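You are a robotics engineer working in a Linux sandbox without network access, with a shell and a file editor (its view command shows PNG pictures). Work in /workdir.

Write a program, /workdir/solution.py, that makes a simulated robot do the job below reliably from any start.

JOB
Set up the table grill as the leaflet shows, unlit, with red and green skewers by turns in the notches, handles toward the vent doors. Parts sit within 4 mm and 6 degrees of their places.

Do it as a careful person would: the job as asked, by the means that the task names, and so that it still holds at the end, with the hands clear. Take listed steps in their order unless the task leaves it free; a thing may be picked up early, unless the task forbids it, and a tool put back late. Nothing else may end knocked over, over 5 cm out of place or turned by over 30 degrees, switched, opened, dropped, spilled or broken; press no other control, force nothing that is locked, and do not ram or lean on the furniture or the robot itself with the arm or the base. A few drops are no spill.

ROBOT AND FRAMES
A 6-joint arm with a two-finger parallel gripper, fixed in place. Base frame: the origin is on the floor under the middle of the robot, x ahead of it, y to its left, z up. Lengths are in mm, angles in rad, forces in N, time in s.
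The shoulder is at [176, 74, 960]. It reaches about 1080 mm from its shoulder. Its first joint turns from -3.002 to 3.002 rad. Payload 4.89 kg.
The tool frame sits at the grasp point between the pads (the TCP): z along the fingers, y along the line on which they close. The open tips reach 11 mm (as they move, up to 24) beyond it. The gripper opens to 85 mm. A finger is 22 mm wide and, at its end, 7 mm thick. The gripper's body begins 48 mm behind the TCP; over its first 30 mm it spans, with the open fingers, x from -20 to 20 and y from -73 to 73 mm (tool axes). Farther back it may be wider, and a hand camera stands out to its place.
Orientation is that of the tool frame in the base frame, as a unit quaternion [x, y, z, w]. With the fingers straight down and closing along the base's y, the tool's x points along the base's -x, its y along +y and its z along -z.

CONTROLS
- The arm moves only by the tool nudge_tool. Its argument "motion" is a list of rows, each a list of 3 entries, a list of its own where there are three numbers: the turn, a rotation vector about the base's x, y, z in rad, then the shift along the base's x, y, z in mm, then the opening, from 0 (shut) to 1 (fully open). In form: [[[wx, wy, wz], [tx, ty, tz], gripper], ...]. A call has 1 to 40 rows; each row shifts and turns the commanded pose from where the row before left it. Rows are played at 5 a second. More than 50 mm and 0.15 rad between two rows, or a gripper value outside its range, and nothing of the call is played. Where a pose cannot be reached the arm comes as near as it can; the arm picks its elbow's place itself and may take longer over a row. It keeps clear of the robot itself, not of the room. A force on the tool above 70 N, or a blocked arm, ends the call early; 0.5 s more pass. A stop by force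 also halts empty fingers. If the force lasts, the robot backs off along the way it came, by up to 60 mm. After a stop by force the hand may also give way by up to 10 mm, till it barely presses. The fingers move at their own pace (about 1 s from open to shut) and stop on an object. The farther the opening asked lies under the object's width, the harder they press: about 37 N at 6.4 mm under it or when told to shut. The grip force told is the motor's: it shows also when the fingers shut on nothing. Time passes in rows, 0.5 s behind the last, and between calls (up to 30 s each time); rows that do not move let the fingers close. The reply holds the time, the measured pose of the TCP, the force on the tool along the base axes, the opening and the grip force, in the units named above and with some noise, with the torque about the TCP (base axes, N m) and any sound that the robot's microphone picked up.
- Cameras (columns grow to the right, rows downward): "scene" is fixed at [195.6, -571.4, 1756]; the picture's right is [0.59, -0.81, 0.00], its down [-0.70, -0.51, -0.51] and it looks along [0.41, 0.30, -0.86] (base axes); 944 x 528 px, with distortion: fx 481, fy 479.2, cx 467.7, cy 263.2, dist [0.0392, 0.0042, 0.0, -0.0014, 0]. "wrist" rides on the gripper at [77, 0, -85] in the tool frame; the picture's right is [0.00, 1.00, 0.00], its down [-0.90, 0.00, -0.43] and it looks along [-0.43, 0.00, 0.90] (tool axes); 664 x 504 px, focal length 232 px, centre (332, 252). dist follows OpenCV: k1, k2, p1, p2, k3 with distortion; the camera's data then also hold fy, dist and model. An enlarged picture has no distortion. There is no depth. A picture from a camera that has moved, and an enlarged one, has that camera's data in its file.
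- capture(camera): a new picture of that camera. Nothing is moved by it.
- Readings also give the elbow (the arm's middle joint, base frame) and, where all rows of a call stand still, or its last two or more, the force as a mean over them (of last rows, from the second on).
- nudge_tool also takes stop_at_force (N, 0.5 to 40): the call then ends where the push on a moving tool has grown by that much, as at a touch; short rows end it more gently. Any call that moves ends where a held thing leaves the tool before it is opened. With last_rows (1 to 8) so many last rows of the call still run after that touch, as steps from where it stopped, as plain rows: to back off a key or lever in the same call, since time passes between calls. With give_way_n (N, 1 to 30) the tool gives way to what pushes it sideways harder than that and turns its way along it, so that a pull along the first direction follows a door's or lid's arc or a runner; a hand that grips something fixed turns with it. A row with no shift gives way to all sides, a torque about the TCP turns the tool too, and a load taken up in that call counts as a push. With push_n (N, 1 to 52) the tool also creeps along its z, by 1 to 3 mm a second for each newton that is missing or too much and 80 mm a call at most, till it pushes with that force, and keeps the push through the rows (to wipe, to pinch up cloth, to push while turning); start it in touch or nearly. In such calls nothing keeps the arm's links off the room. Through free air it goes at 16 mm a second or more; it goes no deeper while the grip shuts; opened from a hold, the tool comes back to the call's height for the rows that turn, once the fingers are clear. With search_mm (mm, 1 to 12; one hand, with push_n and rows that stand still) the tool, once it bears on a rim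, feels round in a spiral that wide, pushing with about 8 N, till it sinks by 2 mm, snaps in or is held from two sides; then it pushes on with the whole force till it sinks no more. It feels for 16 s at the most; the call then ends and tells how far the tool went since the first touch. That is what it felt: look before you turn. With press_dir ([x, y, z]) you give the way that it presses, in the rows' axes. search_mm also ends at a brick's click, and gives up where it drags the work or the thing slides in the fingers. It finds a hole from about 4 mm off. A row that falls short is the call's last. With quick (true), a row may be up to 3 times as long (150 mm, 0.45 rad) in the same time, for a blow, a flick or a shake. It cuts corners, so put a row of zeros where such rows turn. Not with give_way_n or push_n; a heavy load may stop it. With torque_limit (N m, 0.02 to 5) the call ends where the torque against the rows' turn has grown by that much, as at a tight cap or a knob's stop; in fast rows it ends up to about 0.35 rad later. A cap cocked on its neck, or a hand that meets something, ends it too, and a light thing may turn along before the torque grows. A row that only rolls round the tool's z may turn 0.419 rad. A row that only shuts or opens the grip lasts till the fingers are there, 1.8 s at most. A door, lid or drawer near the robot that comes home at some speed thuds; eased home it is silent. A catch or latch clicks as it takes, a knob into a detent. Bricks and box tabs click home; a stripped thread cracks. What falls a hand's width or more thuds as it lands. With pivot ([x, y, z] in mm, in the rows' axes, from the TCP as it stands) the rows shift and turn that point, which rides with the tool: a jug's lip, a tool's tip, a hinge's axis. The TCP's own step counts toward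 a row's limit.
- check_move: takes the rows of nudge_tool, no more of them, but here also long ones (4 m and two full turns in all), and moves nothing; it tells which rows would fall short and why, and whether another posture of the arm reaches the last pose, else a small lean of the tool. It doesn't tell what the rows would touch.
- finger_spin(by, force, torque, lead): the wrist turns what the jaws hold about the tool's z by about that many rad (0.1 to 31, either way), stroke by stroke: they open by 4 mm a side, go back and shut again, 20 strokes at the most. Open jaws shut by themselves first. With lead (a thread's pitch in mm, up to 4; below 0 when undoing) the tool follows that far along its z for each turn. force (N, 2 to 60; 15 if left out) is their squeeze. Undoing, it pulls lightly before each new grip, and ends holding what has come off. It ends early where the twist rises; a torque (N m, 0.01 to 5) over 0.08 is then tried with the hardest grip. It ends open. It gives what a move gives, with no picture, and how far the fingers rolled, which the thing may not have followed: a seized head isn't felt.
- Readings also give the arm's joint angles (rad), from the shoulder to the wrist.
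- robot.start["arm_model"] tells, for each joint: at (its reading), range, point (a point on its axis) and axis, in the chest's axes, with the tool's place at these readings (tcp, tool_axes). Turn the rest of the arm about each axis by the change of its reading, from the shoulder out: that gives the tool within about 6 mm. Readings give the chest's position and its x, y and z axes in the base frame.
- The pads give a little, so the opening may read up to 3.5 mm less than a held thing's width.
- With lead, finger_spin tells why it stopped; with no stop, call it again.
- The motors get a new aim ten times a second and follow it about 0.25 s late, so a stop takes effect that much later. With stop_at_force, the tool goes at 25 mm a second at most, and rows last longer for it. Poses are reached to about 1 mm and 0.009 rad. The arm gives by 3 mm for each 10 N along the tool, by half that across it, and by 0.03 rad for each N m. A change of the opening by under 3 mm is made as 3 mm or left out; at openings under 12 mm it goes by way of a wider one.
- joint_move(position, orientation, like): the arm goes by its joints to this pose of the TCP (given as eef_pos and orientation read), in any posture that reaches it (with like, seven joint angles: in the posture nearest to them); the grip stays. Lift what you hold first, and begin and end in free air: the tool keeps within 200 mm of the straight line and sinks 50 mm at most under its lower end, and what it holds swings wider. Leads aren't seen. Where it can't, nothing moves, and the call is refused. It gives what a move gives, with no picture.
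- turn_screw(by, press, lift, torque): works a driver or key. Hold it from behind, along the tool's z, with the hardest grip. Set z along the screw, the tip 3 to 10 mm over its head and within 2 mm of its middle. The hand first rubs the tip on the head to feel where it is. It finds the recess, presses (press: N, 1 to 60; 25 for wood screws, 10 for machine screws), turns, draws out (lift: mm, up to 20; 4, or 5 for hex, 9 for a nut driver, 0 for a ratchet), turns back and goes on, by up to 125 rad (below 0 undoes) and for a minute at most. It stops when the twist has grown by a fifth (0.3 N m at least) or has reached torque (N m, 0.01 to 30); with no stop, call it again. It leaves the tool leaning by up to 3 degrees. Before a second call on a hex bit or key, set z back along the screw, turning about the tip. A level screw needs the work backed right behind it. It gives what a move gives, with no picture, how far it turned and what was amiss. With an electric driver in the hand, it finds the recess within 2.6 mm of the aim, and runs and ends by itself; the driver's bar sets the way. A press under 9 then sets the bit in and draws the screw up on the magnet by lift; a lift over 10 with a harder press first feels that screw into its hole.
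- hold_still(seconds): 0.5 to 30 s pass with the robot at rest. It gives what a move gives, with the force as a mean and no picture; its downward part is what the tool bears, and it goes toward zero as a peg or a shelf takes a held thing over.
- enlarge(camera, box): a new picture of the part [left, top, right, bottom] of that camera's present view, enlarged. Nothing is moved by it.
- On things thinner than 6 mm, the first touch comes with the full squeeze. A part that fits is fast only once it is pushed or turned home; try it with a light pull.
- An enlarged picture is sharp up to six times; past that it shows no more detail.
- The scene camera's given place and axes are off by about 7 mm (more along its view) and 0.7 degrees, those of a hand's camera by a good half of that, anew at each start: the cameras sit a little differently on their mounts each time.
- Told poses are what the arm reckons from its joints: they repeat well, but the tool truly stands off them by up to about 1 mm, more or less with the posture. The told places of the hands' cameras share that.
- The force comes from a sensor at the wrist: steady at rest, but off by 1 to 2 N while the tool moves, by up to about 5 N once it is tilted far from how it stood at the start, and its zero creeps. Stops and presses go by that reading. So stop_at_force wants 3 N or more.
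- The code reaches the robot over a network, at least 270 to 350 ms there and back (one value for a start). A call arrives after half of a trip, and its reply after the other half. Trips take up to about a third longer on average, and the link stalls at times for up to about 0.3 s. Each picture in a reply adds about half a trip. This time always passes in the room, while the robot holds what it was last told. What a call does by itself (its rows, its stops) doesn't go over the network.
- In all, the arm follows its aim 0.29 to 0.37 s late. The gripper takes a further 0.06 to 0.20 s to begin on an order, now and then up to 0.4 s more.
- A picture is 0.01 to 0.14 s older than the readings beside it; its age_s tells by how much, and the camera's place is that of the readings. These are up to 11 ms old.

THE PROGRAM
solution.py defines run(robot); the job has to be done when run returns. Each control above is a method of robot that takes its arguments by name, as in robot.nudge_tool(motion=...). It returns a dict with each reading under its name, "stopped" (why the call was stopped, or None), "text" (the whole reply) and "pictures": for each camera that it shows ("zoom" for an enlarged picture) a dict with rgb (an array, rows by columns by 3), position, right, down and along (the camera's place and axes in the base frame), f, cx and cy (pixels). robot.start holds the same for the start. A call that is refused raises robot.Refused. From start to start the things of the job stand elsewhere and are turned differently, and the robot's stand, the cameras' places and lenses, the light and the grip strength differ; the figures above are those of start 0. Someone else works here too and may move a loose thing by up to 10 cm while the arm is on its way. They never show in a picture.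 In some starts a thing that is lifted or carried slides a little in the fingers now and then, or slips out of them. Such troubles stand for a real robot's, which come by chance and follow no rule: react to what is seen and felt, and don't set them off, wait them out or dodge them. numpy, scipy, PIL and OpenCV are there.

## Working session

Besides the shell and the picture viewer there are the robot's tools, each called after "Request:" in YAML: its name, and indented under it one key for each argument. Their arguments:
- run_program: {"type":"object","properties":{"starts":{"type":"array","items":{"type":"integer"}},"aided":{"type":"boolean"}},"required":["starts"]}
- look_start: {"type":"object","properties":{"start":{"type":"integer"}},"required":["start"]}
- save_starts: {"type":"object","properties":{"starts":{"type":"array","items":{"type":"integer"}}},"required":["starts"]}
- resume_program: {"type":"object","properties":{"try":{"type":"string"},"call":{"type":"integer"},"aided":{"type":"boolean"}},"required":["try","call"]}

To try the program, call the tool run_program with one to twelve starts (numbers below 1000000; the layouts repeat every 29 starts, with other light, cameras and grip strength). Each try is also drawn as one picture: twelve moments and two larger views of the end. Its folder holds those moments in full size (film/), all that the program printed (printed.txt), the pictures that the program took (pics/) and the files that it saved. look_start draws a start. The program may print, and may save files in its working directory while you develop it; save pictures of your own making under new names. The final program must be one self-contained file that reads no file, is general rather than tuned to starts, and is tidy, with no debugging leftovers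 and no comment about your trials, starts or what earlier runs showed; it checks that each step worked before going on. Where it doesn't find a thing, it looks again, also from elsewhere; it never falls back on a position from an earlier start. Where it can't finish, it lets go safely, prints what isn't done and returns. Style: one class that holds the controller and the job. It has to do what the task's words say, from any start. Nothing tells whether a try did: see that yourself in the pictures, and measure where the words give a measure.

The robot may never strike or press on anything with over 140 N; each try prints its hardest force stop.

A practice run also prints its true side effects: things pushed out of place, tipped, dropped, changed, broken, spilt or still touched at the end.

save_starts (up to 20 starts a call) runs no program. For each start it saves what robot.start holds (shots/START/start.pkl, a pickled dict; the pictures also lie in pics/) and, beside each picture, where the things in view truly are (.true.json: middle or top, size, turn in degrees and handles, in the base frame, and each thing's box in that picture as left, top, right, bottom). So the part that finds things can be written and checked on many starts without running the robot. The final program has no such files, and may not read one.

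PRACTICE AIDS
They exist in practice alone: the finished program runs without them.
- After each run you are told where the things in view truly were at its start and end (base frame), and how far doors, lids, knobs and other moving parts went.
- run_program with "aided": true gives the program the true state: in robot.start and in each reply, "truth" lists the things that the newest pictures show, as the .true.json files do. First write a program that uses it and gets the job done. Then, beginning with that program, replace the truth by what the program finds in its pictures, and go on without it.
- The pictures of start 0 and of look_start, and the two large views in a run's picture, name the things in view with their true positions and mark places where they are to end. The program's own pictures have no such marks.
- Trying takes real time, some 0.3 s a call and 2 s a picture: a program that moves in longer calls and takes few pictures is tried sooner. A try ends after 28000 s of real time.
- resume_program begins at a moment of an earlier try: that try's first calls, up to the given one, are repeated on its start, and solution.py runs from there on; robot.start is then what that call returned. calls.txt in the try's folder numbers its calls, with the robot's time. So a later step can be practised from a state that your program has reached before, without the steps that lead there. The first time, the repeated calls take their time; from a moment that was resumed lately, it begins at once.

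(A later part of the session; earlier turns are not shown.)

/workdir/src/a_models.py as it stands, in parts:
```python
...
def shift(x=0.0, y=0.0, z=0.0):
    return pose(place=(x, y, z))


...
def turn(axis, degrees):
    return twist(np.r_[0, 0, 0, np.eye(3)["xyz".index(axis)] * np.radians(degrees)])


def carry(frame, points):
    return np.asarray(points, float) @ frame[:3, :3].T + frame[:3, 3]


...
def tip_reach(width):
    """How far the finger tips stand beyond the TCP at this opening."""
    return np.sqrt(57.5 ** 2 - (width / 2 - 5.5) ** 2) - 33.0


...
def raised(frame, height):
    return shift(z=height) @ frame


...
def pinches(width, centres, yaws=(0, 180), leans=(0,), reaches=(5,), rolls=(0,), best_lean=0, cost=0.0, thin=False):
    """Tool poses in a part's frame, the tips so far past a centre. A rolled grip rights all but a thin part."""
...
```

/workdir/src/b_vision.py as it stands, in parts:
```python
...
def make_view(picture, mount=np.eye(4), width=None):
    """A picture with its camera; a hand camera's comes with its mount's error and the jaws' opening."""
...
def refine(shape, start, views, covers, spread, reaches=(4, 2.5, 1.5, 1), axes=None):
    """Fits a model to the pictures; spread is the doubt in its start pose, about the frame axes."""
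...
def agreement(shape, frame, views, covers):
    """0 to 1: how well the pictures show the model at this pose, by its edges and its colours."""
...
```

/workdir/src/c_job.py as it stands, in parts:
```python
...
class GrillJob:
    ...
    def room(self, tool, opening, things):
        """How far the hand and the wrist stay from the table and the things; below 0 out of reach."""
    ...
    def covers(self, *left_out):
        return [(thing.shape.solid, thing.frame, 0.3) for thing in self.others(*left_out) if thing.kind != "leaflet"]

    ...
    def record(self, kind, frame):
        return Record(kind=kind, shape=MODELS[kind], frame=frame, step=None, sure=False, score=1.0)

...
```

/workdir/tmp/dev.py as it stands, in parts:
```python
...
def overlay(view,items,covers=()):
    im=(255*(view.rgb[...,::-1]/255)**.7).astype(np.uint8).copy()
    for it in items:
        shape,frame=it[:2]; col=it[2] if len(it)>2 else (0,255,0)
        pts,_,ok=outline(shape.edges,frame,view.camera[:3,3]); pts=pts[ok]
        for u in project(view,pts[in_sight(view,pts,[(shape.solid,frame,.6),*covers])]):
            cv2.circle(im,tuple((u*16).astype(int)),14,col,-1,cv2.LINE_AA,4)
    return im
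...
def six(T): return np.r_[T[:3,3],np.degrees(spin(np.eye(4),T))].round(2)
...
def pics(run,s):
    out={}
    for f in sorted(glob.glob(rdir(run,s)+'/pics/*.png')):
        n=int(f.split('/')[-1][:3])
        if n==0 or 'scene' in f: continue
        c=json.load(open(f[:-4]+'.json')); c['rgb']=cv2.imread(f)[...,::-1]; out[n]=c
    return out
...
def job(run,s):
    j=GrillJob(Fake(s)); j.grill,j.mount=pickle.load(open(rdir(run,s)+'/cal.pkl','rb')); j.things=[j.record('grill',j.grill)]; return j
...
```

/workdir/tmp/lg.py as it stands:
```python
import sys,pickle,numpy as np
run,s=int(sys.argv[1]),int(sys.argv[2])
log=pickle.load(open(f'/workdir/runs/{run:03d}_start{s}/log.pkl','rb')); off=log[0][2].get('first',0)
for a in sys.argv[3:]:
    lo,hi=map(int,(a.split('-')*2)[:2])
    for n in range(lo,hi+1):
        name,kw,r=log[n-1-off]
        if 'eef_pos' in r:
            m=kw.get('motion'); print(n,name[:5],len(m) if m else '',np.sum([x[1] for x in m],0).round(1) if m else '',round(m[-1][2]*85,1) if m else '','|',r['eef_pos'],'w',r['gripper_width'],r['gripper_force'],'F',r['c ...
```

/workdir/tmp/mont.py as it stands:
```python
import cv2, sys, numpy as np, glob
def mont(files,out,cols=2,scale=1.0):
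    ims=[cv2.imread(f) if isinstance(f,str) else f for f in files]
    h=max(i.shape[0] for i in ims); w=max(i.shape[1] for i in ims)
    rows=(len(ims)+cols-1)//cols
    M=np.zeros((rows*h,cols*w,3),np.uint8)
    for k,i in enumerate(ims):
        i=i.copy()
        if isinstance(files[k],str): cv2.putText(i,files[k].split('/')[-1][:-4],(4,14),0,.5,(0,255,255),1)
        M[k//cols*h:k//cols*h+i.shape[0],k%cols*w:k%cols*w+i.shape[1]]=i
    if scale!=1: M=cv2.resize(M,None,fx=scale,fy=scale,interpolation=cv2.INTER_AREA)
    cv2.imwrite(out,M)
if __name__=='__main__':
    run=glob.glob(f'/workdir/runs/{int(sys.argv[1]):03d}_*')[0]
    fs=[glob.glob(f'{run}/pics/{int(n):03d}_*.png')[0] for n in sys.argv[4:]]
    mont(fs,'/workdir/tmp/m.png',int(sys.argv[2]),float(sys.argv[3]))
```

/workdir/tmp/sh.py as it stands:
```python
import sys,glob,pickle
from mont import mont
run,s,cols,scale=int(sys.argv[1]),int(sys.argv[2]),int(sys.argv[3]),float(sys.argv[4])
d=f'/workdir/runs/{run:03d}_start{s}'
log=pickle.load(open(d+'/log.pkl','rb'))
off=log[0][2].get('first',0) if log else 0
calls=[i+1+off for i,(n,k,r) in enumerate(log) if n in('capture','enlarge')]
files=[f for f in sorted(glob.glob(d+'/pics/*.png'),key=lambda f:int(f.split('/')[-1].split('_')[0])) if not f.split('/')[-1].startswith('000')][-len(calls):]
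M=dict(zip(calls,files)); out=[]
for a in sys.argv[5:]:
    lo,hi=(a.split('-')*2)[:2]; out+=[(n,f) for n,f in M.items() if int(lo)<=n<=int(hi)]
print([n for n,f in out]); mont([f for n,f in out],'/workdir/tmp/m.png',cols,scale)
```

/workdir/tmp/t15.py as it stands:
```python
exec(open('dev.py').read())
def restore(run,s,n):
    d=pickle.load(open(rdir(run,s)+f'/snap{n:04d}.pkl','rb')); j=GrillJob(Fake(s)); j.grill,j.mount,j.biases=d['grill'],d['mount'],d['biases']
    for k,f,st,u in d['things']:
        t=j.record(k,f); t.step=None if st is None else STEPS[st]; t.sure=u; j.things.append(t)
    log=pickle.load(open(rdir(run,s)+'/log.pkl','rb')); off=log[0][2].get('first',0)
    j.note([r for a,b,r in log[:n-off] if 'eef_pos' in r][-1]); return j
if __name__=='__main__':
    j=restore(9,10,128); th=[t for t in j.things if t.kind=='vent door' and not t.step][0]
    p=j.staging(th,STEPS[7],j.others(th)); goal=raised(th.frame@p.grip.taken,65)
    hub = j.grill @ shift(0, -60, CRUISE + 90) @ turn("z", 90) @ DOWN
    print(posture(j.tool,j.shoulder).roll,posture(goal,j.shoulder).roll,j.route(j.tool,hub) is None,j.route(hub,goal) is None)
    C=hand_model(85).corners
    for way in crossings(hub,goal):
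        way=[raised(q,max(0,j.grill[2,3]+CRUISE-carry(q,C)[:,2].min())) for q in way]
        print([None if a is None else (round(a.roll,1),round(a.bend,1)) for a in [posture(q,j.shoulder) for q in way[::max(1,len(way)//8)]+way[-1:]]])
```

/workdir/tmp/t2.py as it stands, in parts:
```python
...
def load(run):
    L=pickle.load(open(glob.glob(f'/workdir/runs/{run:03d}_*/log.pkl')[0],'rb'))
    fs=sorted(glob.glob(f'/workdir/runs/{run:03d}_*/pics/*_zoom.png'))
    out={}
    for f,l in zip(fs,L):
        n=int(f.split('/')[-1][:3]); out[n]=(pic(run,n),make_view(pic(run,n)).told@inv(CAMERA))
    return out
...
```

```bash
cd /workdir; ls runs tmp; cat tmp/tab.py
```

```text
runs:
002_start0
004_start3
005_start3
006_start3
007_start0
007_start7
008_start0
008_start10
008_start16
008_start18
008_start2
008_start4
008_start6
008_start7
009_start10
009_start16
010_start16
011_start16
012_start16
013_start16

tmp:
P.pkl
P2.pkl
a.png
b.png
base.py
c1.py
c2.py
c3.py
c4.py
c5.py
c6.py
c7.py
cal3.pkl
dev.py
e1.py
e2.py
leaflet.png
lg.py
m.png
m0.png
m1.png
meas.py
mont.py
o1.txt
o2.txt
rect.py
sh.py
stock0.pkl
stock10.pkl
stock16.pkl
stock18.pkl
stock2.pkl
stock4.pkl
stock6.pkl
stock7.pkl
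t1.py
t10.py
t11.py
t12.py
t13.py
t14.py
t15.py
t2.py
t3.py
t4.py
t5.py
t6.py
t7.py
t8.py
t9.py
tab.py
import json, numpy as np, pickle, glob, os
for s in range(19):
    if not os.path.exists(f'shots/{s}'): continue
    th=json.load(open(f'shots/{s}/pics/000_scene.true.json'))['things']
    for t in json.load(open(f'shots/{s}/pics/000_wrist.true.json'))['things']:
        if not any(t['centre']==u['centre'] for u in th): th.append(t)
    d=pickle.load(open(f'shots/{s}/start.pkl','rb'))
    g=[t for t in th if t['name']=='table grill'][0]
    a=np.radians(g['yaw']); R=np.array([[np.cos(a),-np.sin(a),0],[np.sin(a),np.cos(a),0],[0,0,1]])
    o=np.array(g['centre']); o[2]=g['foot_top_z'][0]
    print('==',s,g['centre'],g['yaw'],g['size'],'eef',d['eef_pos'],d['orientation'],'chest',d['chest position'],'base in G',(R.T@(np.array([60,0,d['chest position'][2]])-o)).round(), 'j',d['joint angles'])
    print('   cam',(R.T@(d['pictures']['scene']['position']-o)).round(),d['pictures']['scene']['f'],d['pictures']['scene']['rgb'].shape,d['pictures']['wrist']['f'],d['pictures']['wrist']['rgb'].shape, d['pictures']['wrist'].get('dist'))
    out={}
    for t in th:
        if t is g: continue
        p=(R.T@(np.array(t['centre'])-o)).round().astype(int).tolist()
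        out.setdefault(t['name'],[]).append(f"{p} y{(t['yaw']-g['yaw']+180)%360-180:.0f}"+(f" t{t['tilt']}" if t['tilt'] not in(0,90) or 'door' in t['name'] else ''))
    print('   '+' | '.join(f"{k.split()[0]}: "+', '.join(v) for k,v in out.items()))
```

View /workdir/start0/pics/000_scene.png

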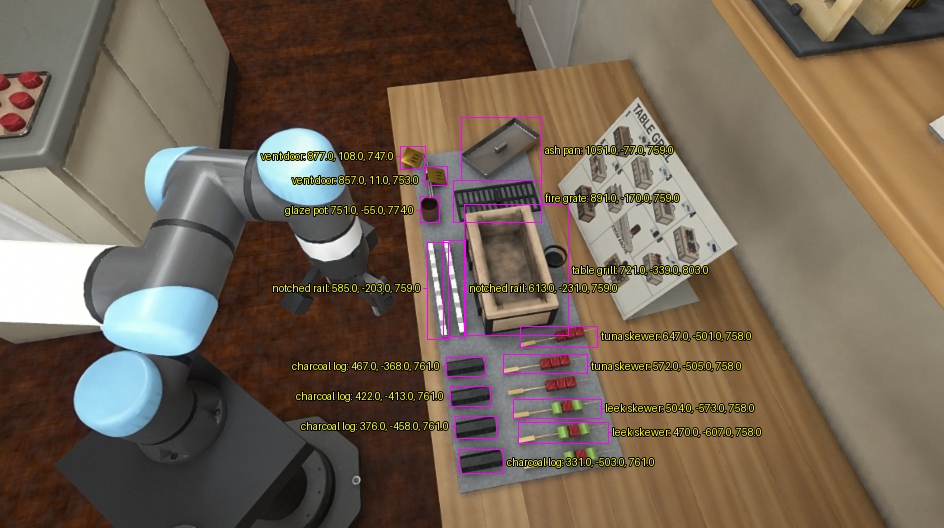

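View /workdir/tmp/leaflet.png

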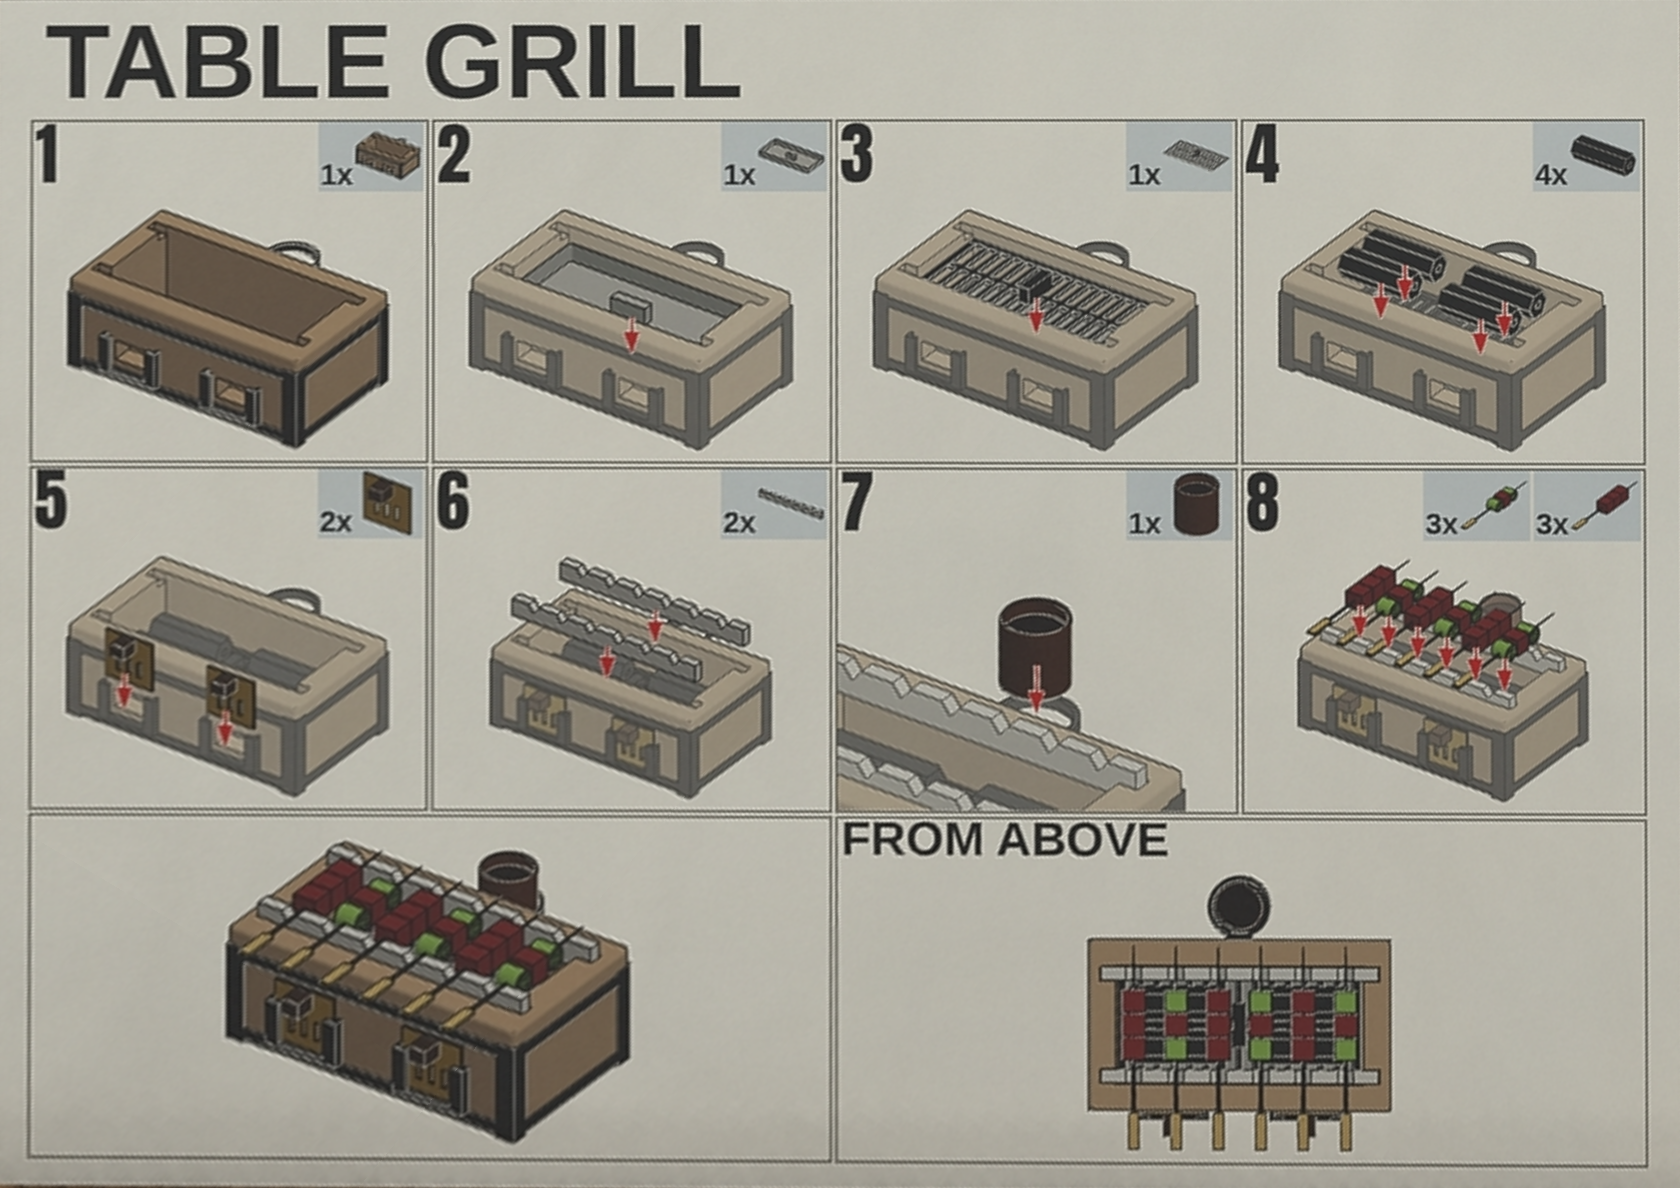

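```bash
cd /workdir && grep -v "found no way" runs/009_start16/dev.txt | uniq | cut -c1-170 | sed -n 1,140p
```

```text
[22 t49]  stock rail:0.88 fire :0.88 ash p:0.87 rail:0.87 green:0.80 log:0.76 log:0.75 log:0.75 green:0.74 red s:0.72 green:0.72 log:0.71 red s:0.71 red s:0.69 vent :0.67
[22 t49] INSTALL ash pan [0. 0.]
[22 t49]  plan c3.7 w40 lean 20/20 roll -0.2/0.1 in 6.3 out 5.0@50 lift 0 at [-432.08   69.88   -0.  ]
[29 t80]  picked; shift [ 0.39  0.39 -0.11 -0.45  0.28  0.05] width 40.0
[31 t85]  regard 0.84 slide [-0.66 -0.01 -0.08  0.37 -0.22 -0.25] grill [ 0.32 -0.01  0.06  0.01]
[33 t86]  regard 0.83 slide [ 0.05  0.02 -0.03  0.    0.03 -0.02] grill [0.24 0.3  0.08 0.01]
[40 t101]  lower False 87.3 went [  0.3   0.4 -85. ] F [ 0.7 -1.6  1.5] thing [ 0.27  0.6  28.41 -0.01 -0.18  0.01]
[45 t108]  seated True 0.75 [-0.57  0.05  0.21  0.8  -0.47 -0.51]
[45 t108] INSTALL fire grate [0. 0.]
[45 t108]  plan c2.2 w12 lean 0/0 roll -1.2/0.1 in 6.0 out 5.0@22 lift 0 at [-240.1    24.49   -0.  ]
[52 t124]  picked; shift [-0.38  0.48  0.03 -0.13 -0.02  0.01] width 12.0
[54 t130]  regard 0.73 slide [-0.61  0.03  0.38  0.09  0.31 -0.09] grill [ 0.18 -0.22  0.27  0.01]
[56 t132]  regard 0.76 slide [-0.14  0.01 -0.14  0.03  0.08  0.07] grill [ 0.07  0.16 -0.17  0.03]
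    [63] stopped: stopped in row 20: the force on the tool changed by as much as was asked; the commanded pose now lies on the r [-0.1, -0.1, -2.4] [-0.07, -0.03, -0.03]
[63 t145]  lower True 64.7 went [ -0.1  -0.1 -62.3] F [-0.1 -0.1 -2.4] thing [  0.52   0.3   50.18  -0.05   0.28 179.83]
[68 t152]  seated True 0.72 [ 0.25  0.03 -0.32 -0.07 -0.02 -0.15]
[68 t152] INSTALL log [-58.   20.5]
[68 t152]  plan c5.4 w31 lean 0/0 roll -0.3/-1.4 in 7.0 out 2.0@35 lift 6 at [ 200.24 -134.82   13.4 ]
[75 t167]  picked; shift [-0.02 -0.25 -0.68  0.07 -0.08 -0.06] width 30.8
[77 t172]  regard 0.61 slide [ 0.28  0.1   0.59 -0.21  0.09 -0.05] grill [-0.09  0.01  0.08  0.01]
[80 t179]  lower False 52.1 went [  0.3  -0.6 -51.4] F [-0.2  0.7  0.7] thing [-57.85  20.39  75.33  -0.1   -0.13   0.02]
[85 t186]  seated True 0.61 [ 0.39 -2.25 -0.51 -0.22 -0.62 -1.42]
[85 t186] INSTALL log [58.  20.5]
[85 t186]  plan c5.4 w31 lean 0/0 roll -0.4/1.5 in 7.0 out 2.0@35 lift 6 at [ 264.25 -134.86   13.4 ]
[92 t202]  picked; shift [ 0.18  0.04 -0.57  0.03 -0.3  -0.12] width 30.8
[94 t207]  regard 0.66 slide [-0.62  0.11  0.25  0.19 -0.08  0.04] grill [ 0.32  0.03 -0.05 -0.  ]
[98 t215]  lower False 52.1 went [ -0.   -0.3 -51.5] F [ 0.2 -0.2  0.1] thing [ 57.72  20.62  75.06  -0.01  -0.34 179.67]
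[103 t222]  seated False 0.42 [-1.02  1.04  2.47 -7.98 -0.34 -0.08]
[103 t222]    SETBACK the log isn't seated
[103 t222] INSTALL log [58.  20.5]
[107 t231]  locate [57.57 22.9  67.42 -3.05 -0.86 -0.22] 0.54
[107 t231] INSTALL log [58.  20.5]
[107 t231] INSTALL log [-58.  -20.5]
[107 t231] INSTALL log [ 58.  -20.5]
[107 t231] INSTALL vent door [-60.  -79.8]
[111 t250]  locate [-295.32 -145.68   -0.23    0.36    0.32    0.02] 0.57
[111 t250]  plan c2.5 w16 lean 28/28 roll 0.6/0.2 in 3.7 out 5.0@26 lift 0 at [-295.32 -145.68   -0.23]
[118 t267]  picked; shift [ 0.3   0.    0.34 -0.   -0.09  0.01] width 16.1
[120 t271]  regard 0.72 slide [-0.11  0.07 -0.82  0.01  0.35 -0.3 ] grill [ 0.24 -0.06  0.06 -0.02]
[122 t273]  regard 0.74 slide [-0.12  0.01  0.    0.02  0.37 -0.21] grill [ 0.17  0.08 -0.11 -0.07]
    [129] stopped: stopped in row 6: the force on the tool changed by as much as was asked; the commanded pose now lies on the ro [1.8, -0.1, -0.6] [0.0, 0.18, -0.04]
[129 t284]  lower True 41.1 went [-0.1  0.1 -6.1] F [ 1.8 -0.1 -0.6] thing [-59.88 -78.82  59.02   0.38   0.01  -0.25]
[131 t285]  regard 0.73 slide [ 0.02  0.23  0.44 -0.64  1.7   0.18] grill [ 0.01  0.03 -0.08 -0.05]
[133 t287]  regard 0.69 slide [ 0.16 -0.07 -0.48 -0.17  0.02  0.11] grill [ 0.17 -0.02 -0.14 -0.06]
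    [140] stopped: stopped in row 5: the force on the tool changed by as much as was asked; the commanded pose now lies on the ro [-2.3, 1.4, -1.9] [0.12, 0.19, 0.05]
[140 t297]  lower True 41.0 went [-0.1  0.  -2.8] F [-2.3  1.4 -1.9] thing [-59.64 -78.73  62.18   0.25   0.14  -0.22]
[142 t298]  regard 0.74 slide [ 0.02  0.01  0.09 -0.13  1.68 -0.22] grill [ 0.32  0.26 -0.18 -0.04]
[144 t300]  regard 0.72 slide [ 0.11 -0.02 -0.15 -0.07 -0.12  0.11] grill [ 0.27 -0.01 -0.07 -0.07]
    [151] stopped: stopped in row 15: the force on the tool changed by as much as was asked; the commanded pose now lies on the r [1.3, -1.2, 0.2] [0.11, 0.12, 0.05]
[151 t313]  lower True 40.7 went [ -0.5   0.6 -37.8] F [ 1.3 -1.2  0.2] thing [-60.21 -79.81  26.9    0.19   0.05   0.12]
[156 t320]  seated True 0.56 [-0.13  0.15  0.14  2.47  0.02 -0.32]
[156 t320] INSTALL vent door [ 60.  -79.8]
[160 t330]  locate [-432.14 -217.44   -6.97    2.06   76.2   159.13] 0.77
[160 t330]  plan c3.0 w56 lean 36/65 roll -2.6/0.0 in 7.0 out 5.0@66 lift 0 at [-432.14 -217.44   -6.97]
[167 t350]  picked; shift [-2.31 -0.04 -0.6  -1.05  2.28  2.05] width 56.4
[170 t362]  regard 0.64 slide [ 2.34 -0.13  0.88  0.89 -1.41  1.17] grill [-0.  0.  0.  0.]
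[172 t366]  lower False 6 went [ 0.1 -0.  -5.8] F [-2.6  3.8  1.2] thing [ 226.79 -142.25    0.41  -48.76   12.92  -28.18]
[176 t373] INSTALL vent door [ 60.  -79.8]
[180 t382]  locate [ 226.18 -143.17    2.06  -88.47   23.95  -24.15] 0.76
[180 t382]  plan c2.4 w16 lean 56/35 roll 0.1/-0.0 in 4.2 out 5.0@26 lift 0 at [ 226.18 -143.17    2.06]
[187 t400]  picked; shift [ 0.11  0.97  0.09  0.39  0.1  -0.01] width 16.1
[189 t406]  regard 0.69 slide [-0.22  0.15 -0.88 -0.31  0.65 -0.42] grill [ 0.03  0.27 -0.04  0.06]
[191 t408]  regard 0.73 slide [-0.07 -0.04 -0.19 -0.03  0.19  0.01] grill [ 0.14 -0.07 -0.09  0.08]
    [198] stopped: stopped in row 15: the force on the tool changed by as much as was asked; the commanded pose now lies on the r [1.7, -1.2, 0.0] [0.12, 0.13, 0.06]
[198 t421]  lower True 41.3 went [ -0.3   0.4 -38.2] F [ 1.7 -1.2  0. ] thing [ 60.02 -78.84  27.21   0.46   0.07  -0.16]
[203 t428]  seated True 0.62 [ 0.17  1.14  1.87  3.34 -0.21 -0.39]
[203 t428] INSTALL rail [ 0.  46.5]
[203 t428]  plan c5.3 w12 lean 14/0 roll -1.6/-1.5 in 4.2 out 3.8@22 lift 0 at [  39.09 -117.54   -0.  ]
[210 t446]  picked; shift [ 0.07 -0.69  0.04  0.03 -0.08 -0.01] width 12.4
[212 t449]  regard 0.76 slide [ 0.11  0.22  0.67 -0.3  -0.48 -0.08] grill [-0.14  0.12 -0.07 -0.03]
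[214 t451]  regard 0.74 slide [-0.02 -0.02 -0.04 -0.37  0.02  0.  ] grill [ 0.22  0.45  0.12 -0.02]
[218 t459]  lower False 14.3 went [  0.1   0.6 -12. ] F [-0.5  0.1  2.9] thing [  0.38  47.27 100.58  -0.11  -0.27   0.08]
[223 t466]  seated True 0.85 [ 0.28 -0.53  0.21 -0.37 -0.26 -0.05]
[223 t466] INSTALL rail [  0.  -46.5]
[223 t466]  plan c3.1 w12 lean 0/0 roll 1.6/-1.5 in 7.0 out 3.8@22 lift 0 at [  33.13 -175.45   -0.  ]
[230 t484]  picked; shift [ 0.23  0.64 -0.32  0.36 -0.09 -0.04] width 12.0
[232 t492]  regard 0.78 slide [ 0.64  0.15  0.16 -0.19  0.35 -0.06] grill [ 0.06  0.66 -0.15  0.11]
[234 t494]  regard 0.81 slide [ 0.04  0.04 -0.05 -0.24  0.11  0.03] grill [-0.    0.24  0.12 -0.02]
    [241] stopped: stopped in row 10: the force on the tool changed by as much as was asked; the commanded pose now lies on the r [-0.4, -0.3, 0.7] [-0.02, -0.05, 0.03]
[241 t505]  lower True 15.5 went [ -0.2   0.1 -13.4] F [-0.4 -0.3  0.7] thing [   0.43  -46.97  100.21    0.4    -0.54 -179.74]
[246 t513]  seated True 0.84 [-0.1  -1.39  0.38 -0.43 -0.08  0.06]
[246 t513] INSTALL glaze pot [  0.  107.4]
[246 t513]  plan c1.8 w46 lean 0/0 roll 0.2/0.0 in 7.0 out 5.0@56 lift 0 at [-207.84 -178.97   -0.  ]
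    [253] stopped: stopped in row 4: the held thing left the tool; the commanded pose is now the measured one [0.8, 4.3, 13.9] [0.05, -0.1, 0.01]
[253 t529]    SETBACK the glaze pot slipped out of the fingers
[253 t529] INSTALL glaze pot [  0.  107.4]
[263 t548]  stock log:0.82 log:0.81 green:0.81 green:0.76 red s:0.72 red s:0.72 green:0.71 red s:0.69 glaze:0.60
[263 t548] INSTALL glaze pot [  0.  107.4]
[263 t548]  plan c1.8 w46 lean 0/0 roll 0.1/0.0 in 7.0 out 5.0@56 lift 0 at [-207.29 -178.88   -0.  ]
[270 t571]  picked; shift [ 0.31  0.58  0.39  0.04 -0.37  1.94] width 45.6
[272 t578]  regard 0.63 slide [-0.05  0.15  0.66 -0.36  0.16  0.  ] grill [ 0.08 -0.23 -0.03 -0.05]
[274 t580]  regard 0.66 slide [ 0.21  0.03 -0.2  -0.06  0.09  0.01] grill [ 0.06 -0.07  0.05 -0.03]
[281 t592]  lower False 24.3 went [  0.1  -0.  -22.1] F [-0.5  0.8  2.9] thing [  0.69 108.15  65.97   0.07   0.14 -60.5 ]
[286 t598]  seated True 0.73 [-0.07  1.13  0.19  0.44  0.69  2.71]
[286 t598] INSTALL red skewer [-95.   0.]
[286 t598]  plan c4.3 w8.7 lean 14/14 roll -0.3/0.1 in 3.2 out 5.0@19 lift 0 at [184.16 109.72  10.  ]
[293 t613]  picked; shift [ 0.24  0.39 -0.17 -0.27  0.26  0.14] width 8.4
    [294] stopped: stopped in row 2: the held thing left the tool; the commanded pose is now the measured one [0.6, 1.3, -0.6] [-0.15, 0.06, -0.04]
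[294 t614]    SETBACK the red skewer slipped out of the fingers
[294 t614] INSTALL red skewer [-95.   0.]
[294 t614]  plan c2.0 w8.7 lean 0/0 roll -0.3/0.2 in 5.6 out 5.0@19 lift 0 at [222.87  58.91  10.  ]
[301 t628]  picked; shift [ 0.03  0.24 -0.13 -0.22  0.33  0.01] width 6.8
[303 t632]  regard 0.53 slide [-2.94  0.11  2.33 -0.   -1.39 -0.14] grill [ 0.09  0.27 -0.06 -0.02]
[306 t637]  lower False 19.1 went [ -0.   -0.6 -18.8] F [-0.2 -0.3  0.6] thing [-94.82   0.54 114.22   0.3   -0.07  -0.2 ]
[311 t644]  seated True 0.58 [ 1.15 -0.63 -1.77  0.54  0.83 -0.34]
[311 t644] INSTALL green skewer [-57.   0.]
[311 t644]  plan c2.0 w8.7 lean 0/0 roll -0.4/0.2 in 5.6 out 5.0@19 lift 0 at [318.95  58.52  10.  ]
[319 t661]  picked; shift [ 0.18  0.24 -0.32 -0.5   0.13  0.05] width 8.8
[321 t665]  regard 0.68 slide [ 3.4   0.14 -0.93  0.03 -0.66 -0.  ] grill [ 0.09  0.17  0.06 -0.03]
    [324] stopped: stopped in row 7: the force on the tool changed by as much as was asked; the commanded pose now lies on the ro [-0.2, 0.0, 1.0] [0.03, 0.0, 0.02]
[324 t671]  lower True 18.9 went [  0.2   0.1 -15.9] F [-0.2  0.   1. ] thing [-56.43   0.32 116.75   0.14   0.    -0.19]
[329 t678]  seated True 0.7 [-0.01  2.32  1.09 -0.62  0.87  0.12]
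[329 t678] INSTALL red skewer [-19.   0.]
[329 t678]  plan c2.0 w8.7 lean 0/0 roll -0.4/0.1 in 5.6 out 5.0@19 lift 0 at [270.86  58.95  10.  ]
[336 t692]  picked; shift [ 0.03  0.24 -0.2  -0.27  0.25  0.01] width 7.6
[338 t696]  regard 0.55 slide [ 0.24 -0.    0.9  -0.01 -0.48 -0.32] grill [ 0.07  0.13  0.15 -0.01]
[341 t702]  lower False 19.1 went [ -0.1   0.3 -17.4] F [-1.2  0.5  3. ] thing [-19.26   0.01 115.6    0.17  -0.12   0.34]
[346 t709]  seated False 0.72 [ 0.21  1.76 -2.43 -0.7   0.94  0.08]
[346 t709]    SETBACK the red skewer isn't seated
[346 t709] INSTALL red skewer [-19.   0.]
[350 t717]  locate [-18.31   0.01 114.49  -1.34  -6.36  -0.01] 0.57
[350 t717]  plan c1.8 w8.7 lean 7/0 roll 0.1/0.1 in 6.9 out 5.0@19 lift 0 at [-18.31   0.01 114.49]
[357 t732]  picked; shift [-0.    0.14 -0.26  0.11  0.05 -0.2 ] width 7.6
[359 t735]  regard 0.52 slide [ 0.76 -0.03  0.2  -0.01 -1.34 -0.55] grill [0.17 0.14 0.14 0.02]
[362 t740]  lower False 19.8 went [  0.1   0.1 -18.3] F [-1.3  0.1  3.6] thing [-19.16   0.1  115.01  -0.11  -0.09   0.05]
[367 t747]  seated True 0.72 [ 0.25  1.9  -1.65  0.    0.91 -0.03]
[367 t747] INSTALL green skewer [19.  0.]
[367 t747]  plan c2.0 w8.7 lean 0/0 roll -0.5/0.0 in 5.6 out 5.0@19 lift 0 at [367.01  58.61  10.  ]
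[374 t763]  picked; shift [ 0.13  0.19 -0.39 -0.62  0.09  0.04] width 8.8
[376 t767]  regard 0.63 slide [ 0.52 -0.03  1.8   0.04 -0.41 -0.08] grill [-0.02  0.19 -0.08  0.01]
    [379] stopped: stopped in row 7: the force on the tool changed by as much as was asked; the commanded pose now lies on the ro [-0.4, -0.4, 0.9] [0.02, -0.04, 0.02]
[379 t773]  lower True 19.0 went [  0.2  -0.4 -17.6] F [-0.4 -0.4  0.9] thing [ 19.17  -0.6  114.93   0.07   0.19   0.1 ]
[384 t780]  seated True 0.73 [ 0.09 -0.57  1.03 -0.81  1.45  0.08]
[384 t780] INSTALL red skewer [57.  0.]
[394 t798]  stock log:0.82 log:0.81 green:0.76 red s:0.69
[394 t798] INSTALL red skewer [57.  0.]
[394 t798]  plan c5.6 w8.7 lean 20/20 roll -0.2/-0.2 in 2.2 out 5.0@19 lift 0 at [185.97 112.01  10.  ]
    [400] stopped: stopped in row 1: the held thing left the tool; the commanded pose is now the measured one [1.7, 1.2, 0.2] [-0.15, 0.22, 0.0]
[401 t819]    SETBACK the fingers didn't get the red skewer
[401 t819] INSTALL red skewer [57.  0.]
```

```bash
cd /workdir && python3 tmp/tab.py | grep -o "tuna: [^|]*" | cut -c1-70; cat > tmp/t16.py <<'EOF'
exec(open('dev.py').read())
for s in (0,2,4,6,7,10,16,18):
    j=job(8,s); j.things=[]
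    for k,f,u in pickle.load(open(f'stock{s}.pkl','rb')):
        if k in('grill','mat','leaflet','red skewer'): j.things.append(j.record(k,f))
    th=min([t for t in j.things if t.kind=='red skewer'],key=lambda t:norm(t.frame[:3,3]-j.grill[:3,3]))
    oth=[t for t in j.things if t.kind!='red skewer']
    out=[]
    for c in (-102,-107):
      for lean in (40,50,58,66):
        best=-9
        for g in pinches(8.7,[(0,c,0)],(90,-90),(lean,-lean),(4,)):
            tool=th.frame@g.taken
            best=max(best,min(j.room(raised(tool,h),14,oth) for h in (0,12,30,60)))
        out.append(round(best,1))
    print(s,six(inv(j.grill)@th.frame)[[0,1,5]],out)
EOF
cd tmp && OMP_NUM_THREADS=1 python3 t16.py
```

```text
tuna: [167, 62, 10] y4, [223, 12, 10] y0 
tuna: [175, 12, 10] y0, [223, 12, 10] y0 
tuna: [179, 56, 10] y-1, [223, 13, 10] y0 
tuna: [175, 12, 10] y0, [223, 12, 10] y0 
tuna: [176, 14, 10] y0, [223, 14, 10] y0 
tuna: [174, 12, 10] y0, [223, 12, 10] y0 
tuna: [176, 12, 10] y0, [224, 12, 10] y0 
tuna: [175, 11, 10] y0, [224, -2, 10] y8 
tuna: [175, 12, 10] y0, [223, 12, 10] y0 
tuna: [175, 12, 10] y0, [223, 12, 10] y0 
tuna: [175, 12, 10] y0, [223, 12, 10] y0 
tuna: [175, 13, 10] y0, [223, 13, 10] y0 
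tuna: [175, 12, 10] y0, [222, 13, 10] y0 
tuna: [175, 12, 10] y0, [223, 12, 10] y0 
tuna: [175, 12, 10] y0, [223, 11, 10] y0 
tuna: [175, 12, 10] y0, [223, 12, 10] y0 
tuna: [185, 62, 10] y2, [223, 11, 10] y0 
tuna: [175, 12, 10] y0, [223, 12, 10] y0 
tuna: [176, 11, 10] y0, [224, 10, 10] y0 
0 [164.15 105.41   3.74] [-1.0, -1.0, -1.0, -1.0, -1.0, -1.0, -1.0, -1.0]
2 [178.97 101.4   -1.22] [-1.0, -1.0, -1.0, -1.0, -1.0, -1.0, -1.0, -1.0]
4 [174.61  59.18   0.11] [-1.0, -1.0, -1.0, -1.0, -1.0, np.float64(-0.2), -1.0, -1.0]
6 [175.19  58.89  -0.04] [-1.0, -1.0, -1.0, -1.0, -1.0, np.float64(0.0), -1.0, -1.0]
7 [174.58  58.49   0.16] [-1.0, -1.0, -1.0, -1.0, -1.0, np.float64(0.2), -1.0, -1.0]
10 [175.13  59.07   0.03] [-1.0, -1.0, np.float64(0.5), -1.0, -1.0, -1.0, -1.0, -1.0]
16 [184.28 109.91   1.68] [-1.0, -1.0, -1.0, -1.0, -1.0, -1.0, -1.0, -1.0]
18 [174.79  58.91  -0.04] [-1.0, -1.0, -1.0, -1.0, -1.0, np.float64(-0.3), -1.0, -1.0]
```

```bash
cd /workdir/tmp && python3 sh.py 9 16 2 0.9 320 328-329 337 375; python3 lg.py 9 16 318-329 | cut -c1-150; ls ../runs/009_start16 | head -60 | tr '\n' ' '
```

```text
[329]
318 nudge 2 [0. 0. 0.] 0.0 | [421.5, -560.4, 778.5] w 8.8 31.9 F [-0.2, 0.2, 0.7] [-0.04, -0.03, 0.02] 
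319 nudge 4 [ 0.  0. 25.] 0.0 | [421.8, -559.1, 803.0] w 8.8 31.8 F [0.0, -0.2, -0.4] [0.04, 0.0, 0.0] 
320 nudge 18 [219.6 309.5 108.6] 0.0 | [641.5, -249.8, 912.2] w 8.8 31.5 F [0.0, -0.4, 0.5] [0.06, 0.0, 0.03] 
322 nudge 2 [ 2.5 -2.6 -9.8] 0.0 | [643.9, -252.5, 902.8] w 8.8 31.7 F [-0.1, -0.1, 0.8] [0.02, -0.02, 0.02] 
323 nudge 2 [ 0.   0.1 -3.2] 0.0 | [643.9, -252.4, 899.5] w 8.8 31.7 F [-0.7, 0.4, 0.2] [-0.04, -0.1, 0.02] 
324 nudge 7 [  0.    0.  -18.9] 0.0 | [643.8, -252.6, 883.6] w 8.8 31.7 F [-0.2, 0.0, 1.0] [0.03, 0.0, 0.02] stopped in row 7: the force on the tool c
325 nudge 2 [0. 0. 0.] 18.7 | [643.9, -252.6, 883.6] w 18.8 0.1 F [-0.1, 0.0, 1.0] [0.0, -0.03, 0.03] 
326 nudge 4 [ 0.  0. 18.] 18.7 | [644.0, -252.8, 901.8] w 18.8 0.0 F [-0.7, -0.1, 0.0] [0.01, -0.1, 0.0] 
327 nudge 4 [ 0.  0. 45.] 18.7 | [643.8, -252.4, 946.8] w 18.8 0.1 F [-0.7, -0.3, 0.1] [0.05, -0.11, 0.01] 
328 nudge 2 [0. 0. 0.] 85.0 | [643.9, -252.4, 946.9] w 84.8 0.1 F [-0.4, -0.1, -0.1] [0.02, -0.07, 0.01] 
cal.pkl calls.txt dev.txt film film.png log.pkl pics printed.txt snap0022.pkl snap0045.pkl snap0068.pkl snap0085.pkl snap0103.pkl snap0107.pkl snap0156.pkl snap0176.pkl snap0203.pkl snap0223.pkl snap0246.pkl snap0253.pkl snap0263.pkl snap0286.pkl snap0294.pkl snap0311.pkl snap0329.pkl snap0346.pkl snap0367.pkl snap0384.pkl snap0394.pkl snap0401.pkl snap0405.pkl solution.py 
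```

View /workdir/tmp/m.png

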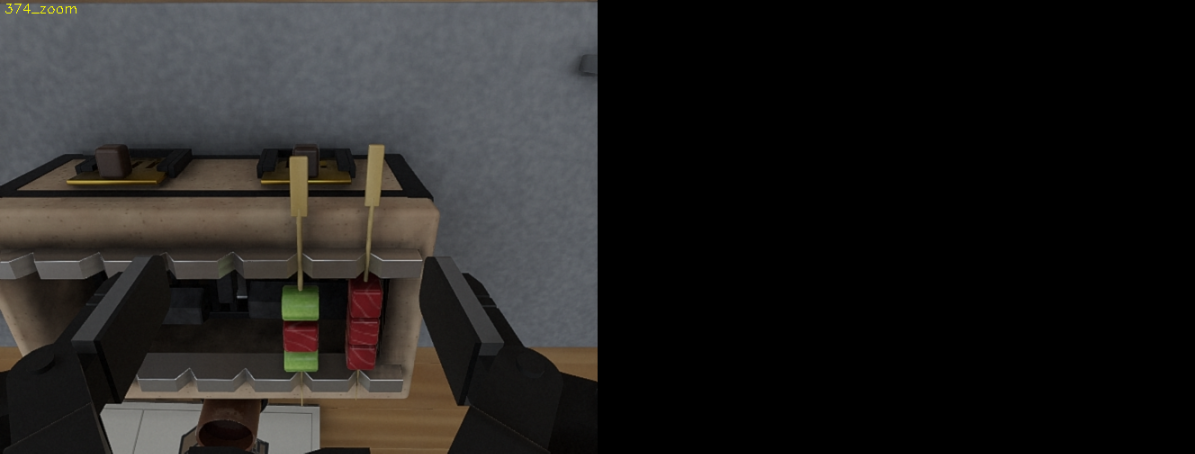

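```bash
cd /workdir/tmp && python3 sh.py 9 16 2 0.9 303 321 338 376
```

```text
[303, 321, 338, 376]
```

View /workdir/tmp/m.png

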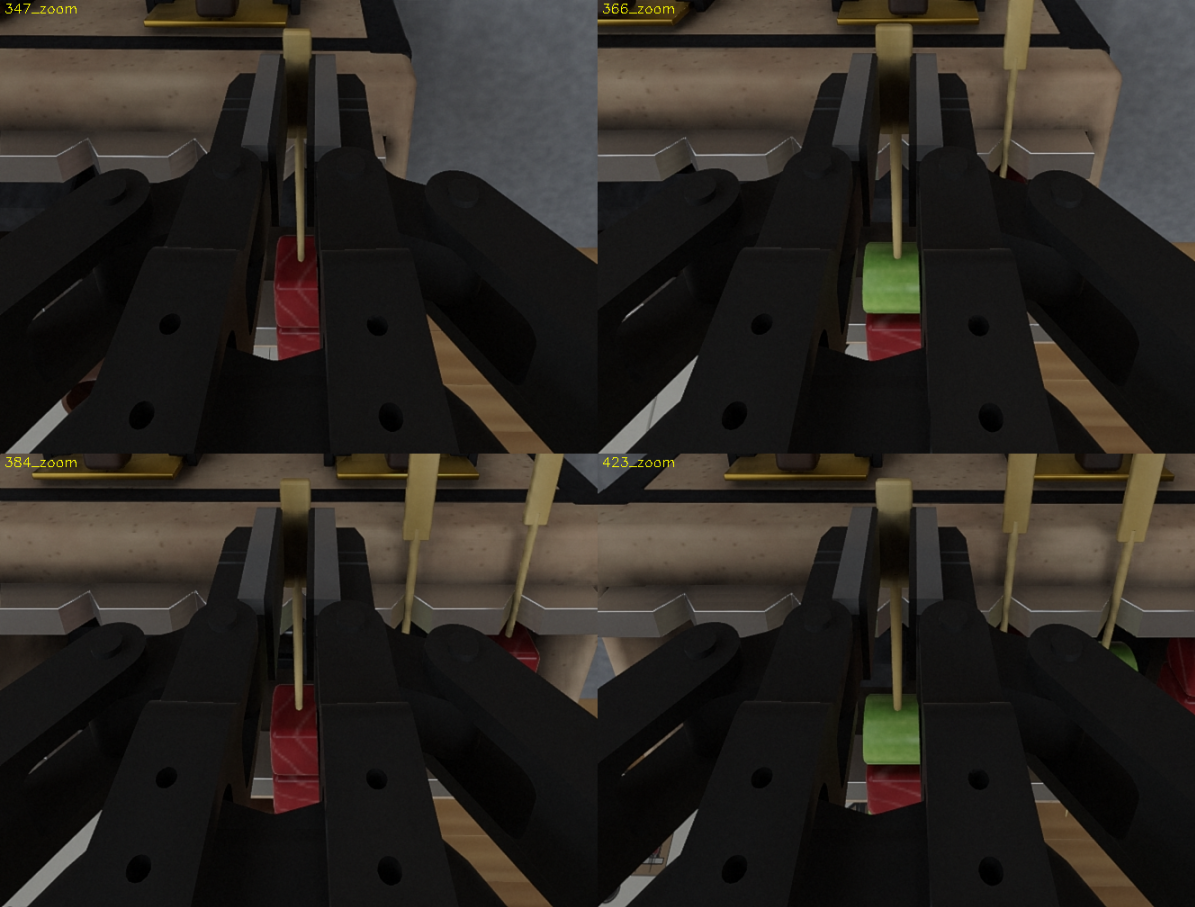

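```bash
cd /workdir/tmp && cat > t17.py <<'EOF'
exec(open('t15.py').read().split("if __name__")[0])
P=pics(9,16); ims=[]
for snap,n,kind,w in ((294,347,'red skewer',6.8),(311,366,'green skewer',8.8),(329,384,'red skewer',7.6),(367,423,'green skewer',8.8)):
    j=restore(9,16,snap); v=make_view(P[n],j.mount,w); sh=MODELS[kind]
    th=j.record(kind,np.eye(4)); g=[g for g in pinches(8.7,[(0,-95,0)],(90,-90)) if carry(inv(g.held),(0,0,0))[0]<0][0]
    j.things=[t for t in j.things if t.step or t.kind=='grill']
    nom=v.tool@inv(g.held); pads=v.tool@shift(z=tip_reach(8.7)-6); cov=j.covers()
    print(kind,'nominal',round(agreement(sh,nom,[v],cov),2))
    for x,z,a in ((0,0,0),(0,0,8),(0,5,0),(5,0,0),(-5,0,0)):
        st=pads@shift(x,0,z)@turn('y',a)@inv(pads)@nom
        f=refine(sh,st,[v],cov,(2,.3,2,.5,3,.5),axes=pads); print('   ',(x,z,a),six(inv(pads)@f@inv(nom)@pads)[[0,2,4]],round(agreement(sh,f,[v],cov),2),end='')
    print()
    ims.append(cv2.resize(overlay(v,[(sh,nom)],cov)[:420,250:420],None,fx=2,fy=2,interpolation=cv2.INTER_CUBIC))
cv2.imwrite('m.png',np.hstack(ims))
EOF
OMP_NUM_THREADS=1 python3 t17.py
```

```text
red skewer nominal 0.44
    (0, 0, 0) [ 0.05 -0.35 -3.94] 0.48    (0, 0, 8) [ 0.39 -0.4  -1.47] 0.49    (0, 5, 0) [-3.1   5.7  -4.04] 0.51    (5, 0, 0) [ 0.6  -0.52 -1.45] 0.49    (-5, 0, 0) [-2.94  2.33 -1.39] 0.53
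green skewer nominal 0.62
    (0, 0, 0) [ 2.7  -2.14  0.56] 0.63    (0, 0, 8) [ 3.62 -2.1   5.71] 0.66    (0, 5, 0) [ 1.95  1.32 -1.58] 0.66    (5, 0, 0) [ 3.4  -0.93 -0.66] 0.68    (-5, 0, 0) [-7.39 -1.21  1.99] 0.56
red skewer nominal 0.59
    (0, 0, 0) [ 0.24  0.9  -0.48] 0.55    (0, 0, 8) [1.57 0.83 6.72] 0.51    (0, 5, 0) [-1.58  3.92 -1.73] 0.54    (5, 0, 0) [ 0.95  1.31 -1.2 ] 0.46    (-5, 0, 0) [-7.23  0.78  4.55] 0.52
green skewer nominal 0.55
    (0, 0, 0) [ 0.52  1.8  -0.41] 0.63    (0, 0, 8) [ 1.69 -0.15  4.75] 0.64    (0, 5, 0) [-0.11  2.95  1.05] 0.66    (5, 0, 0) [1.61 0.07 0.25] 0.64    (-5, 0, 0) [-7.5  -1.29  1.51] 0.53
```

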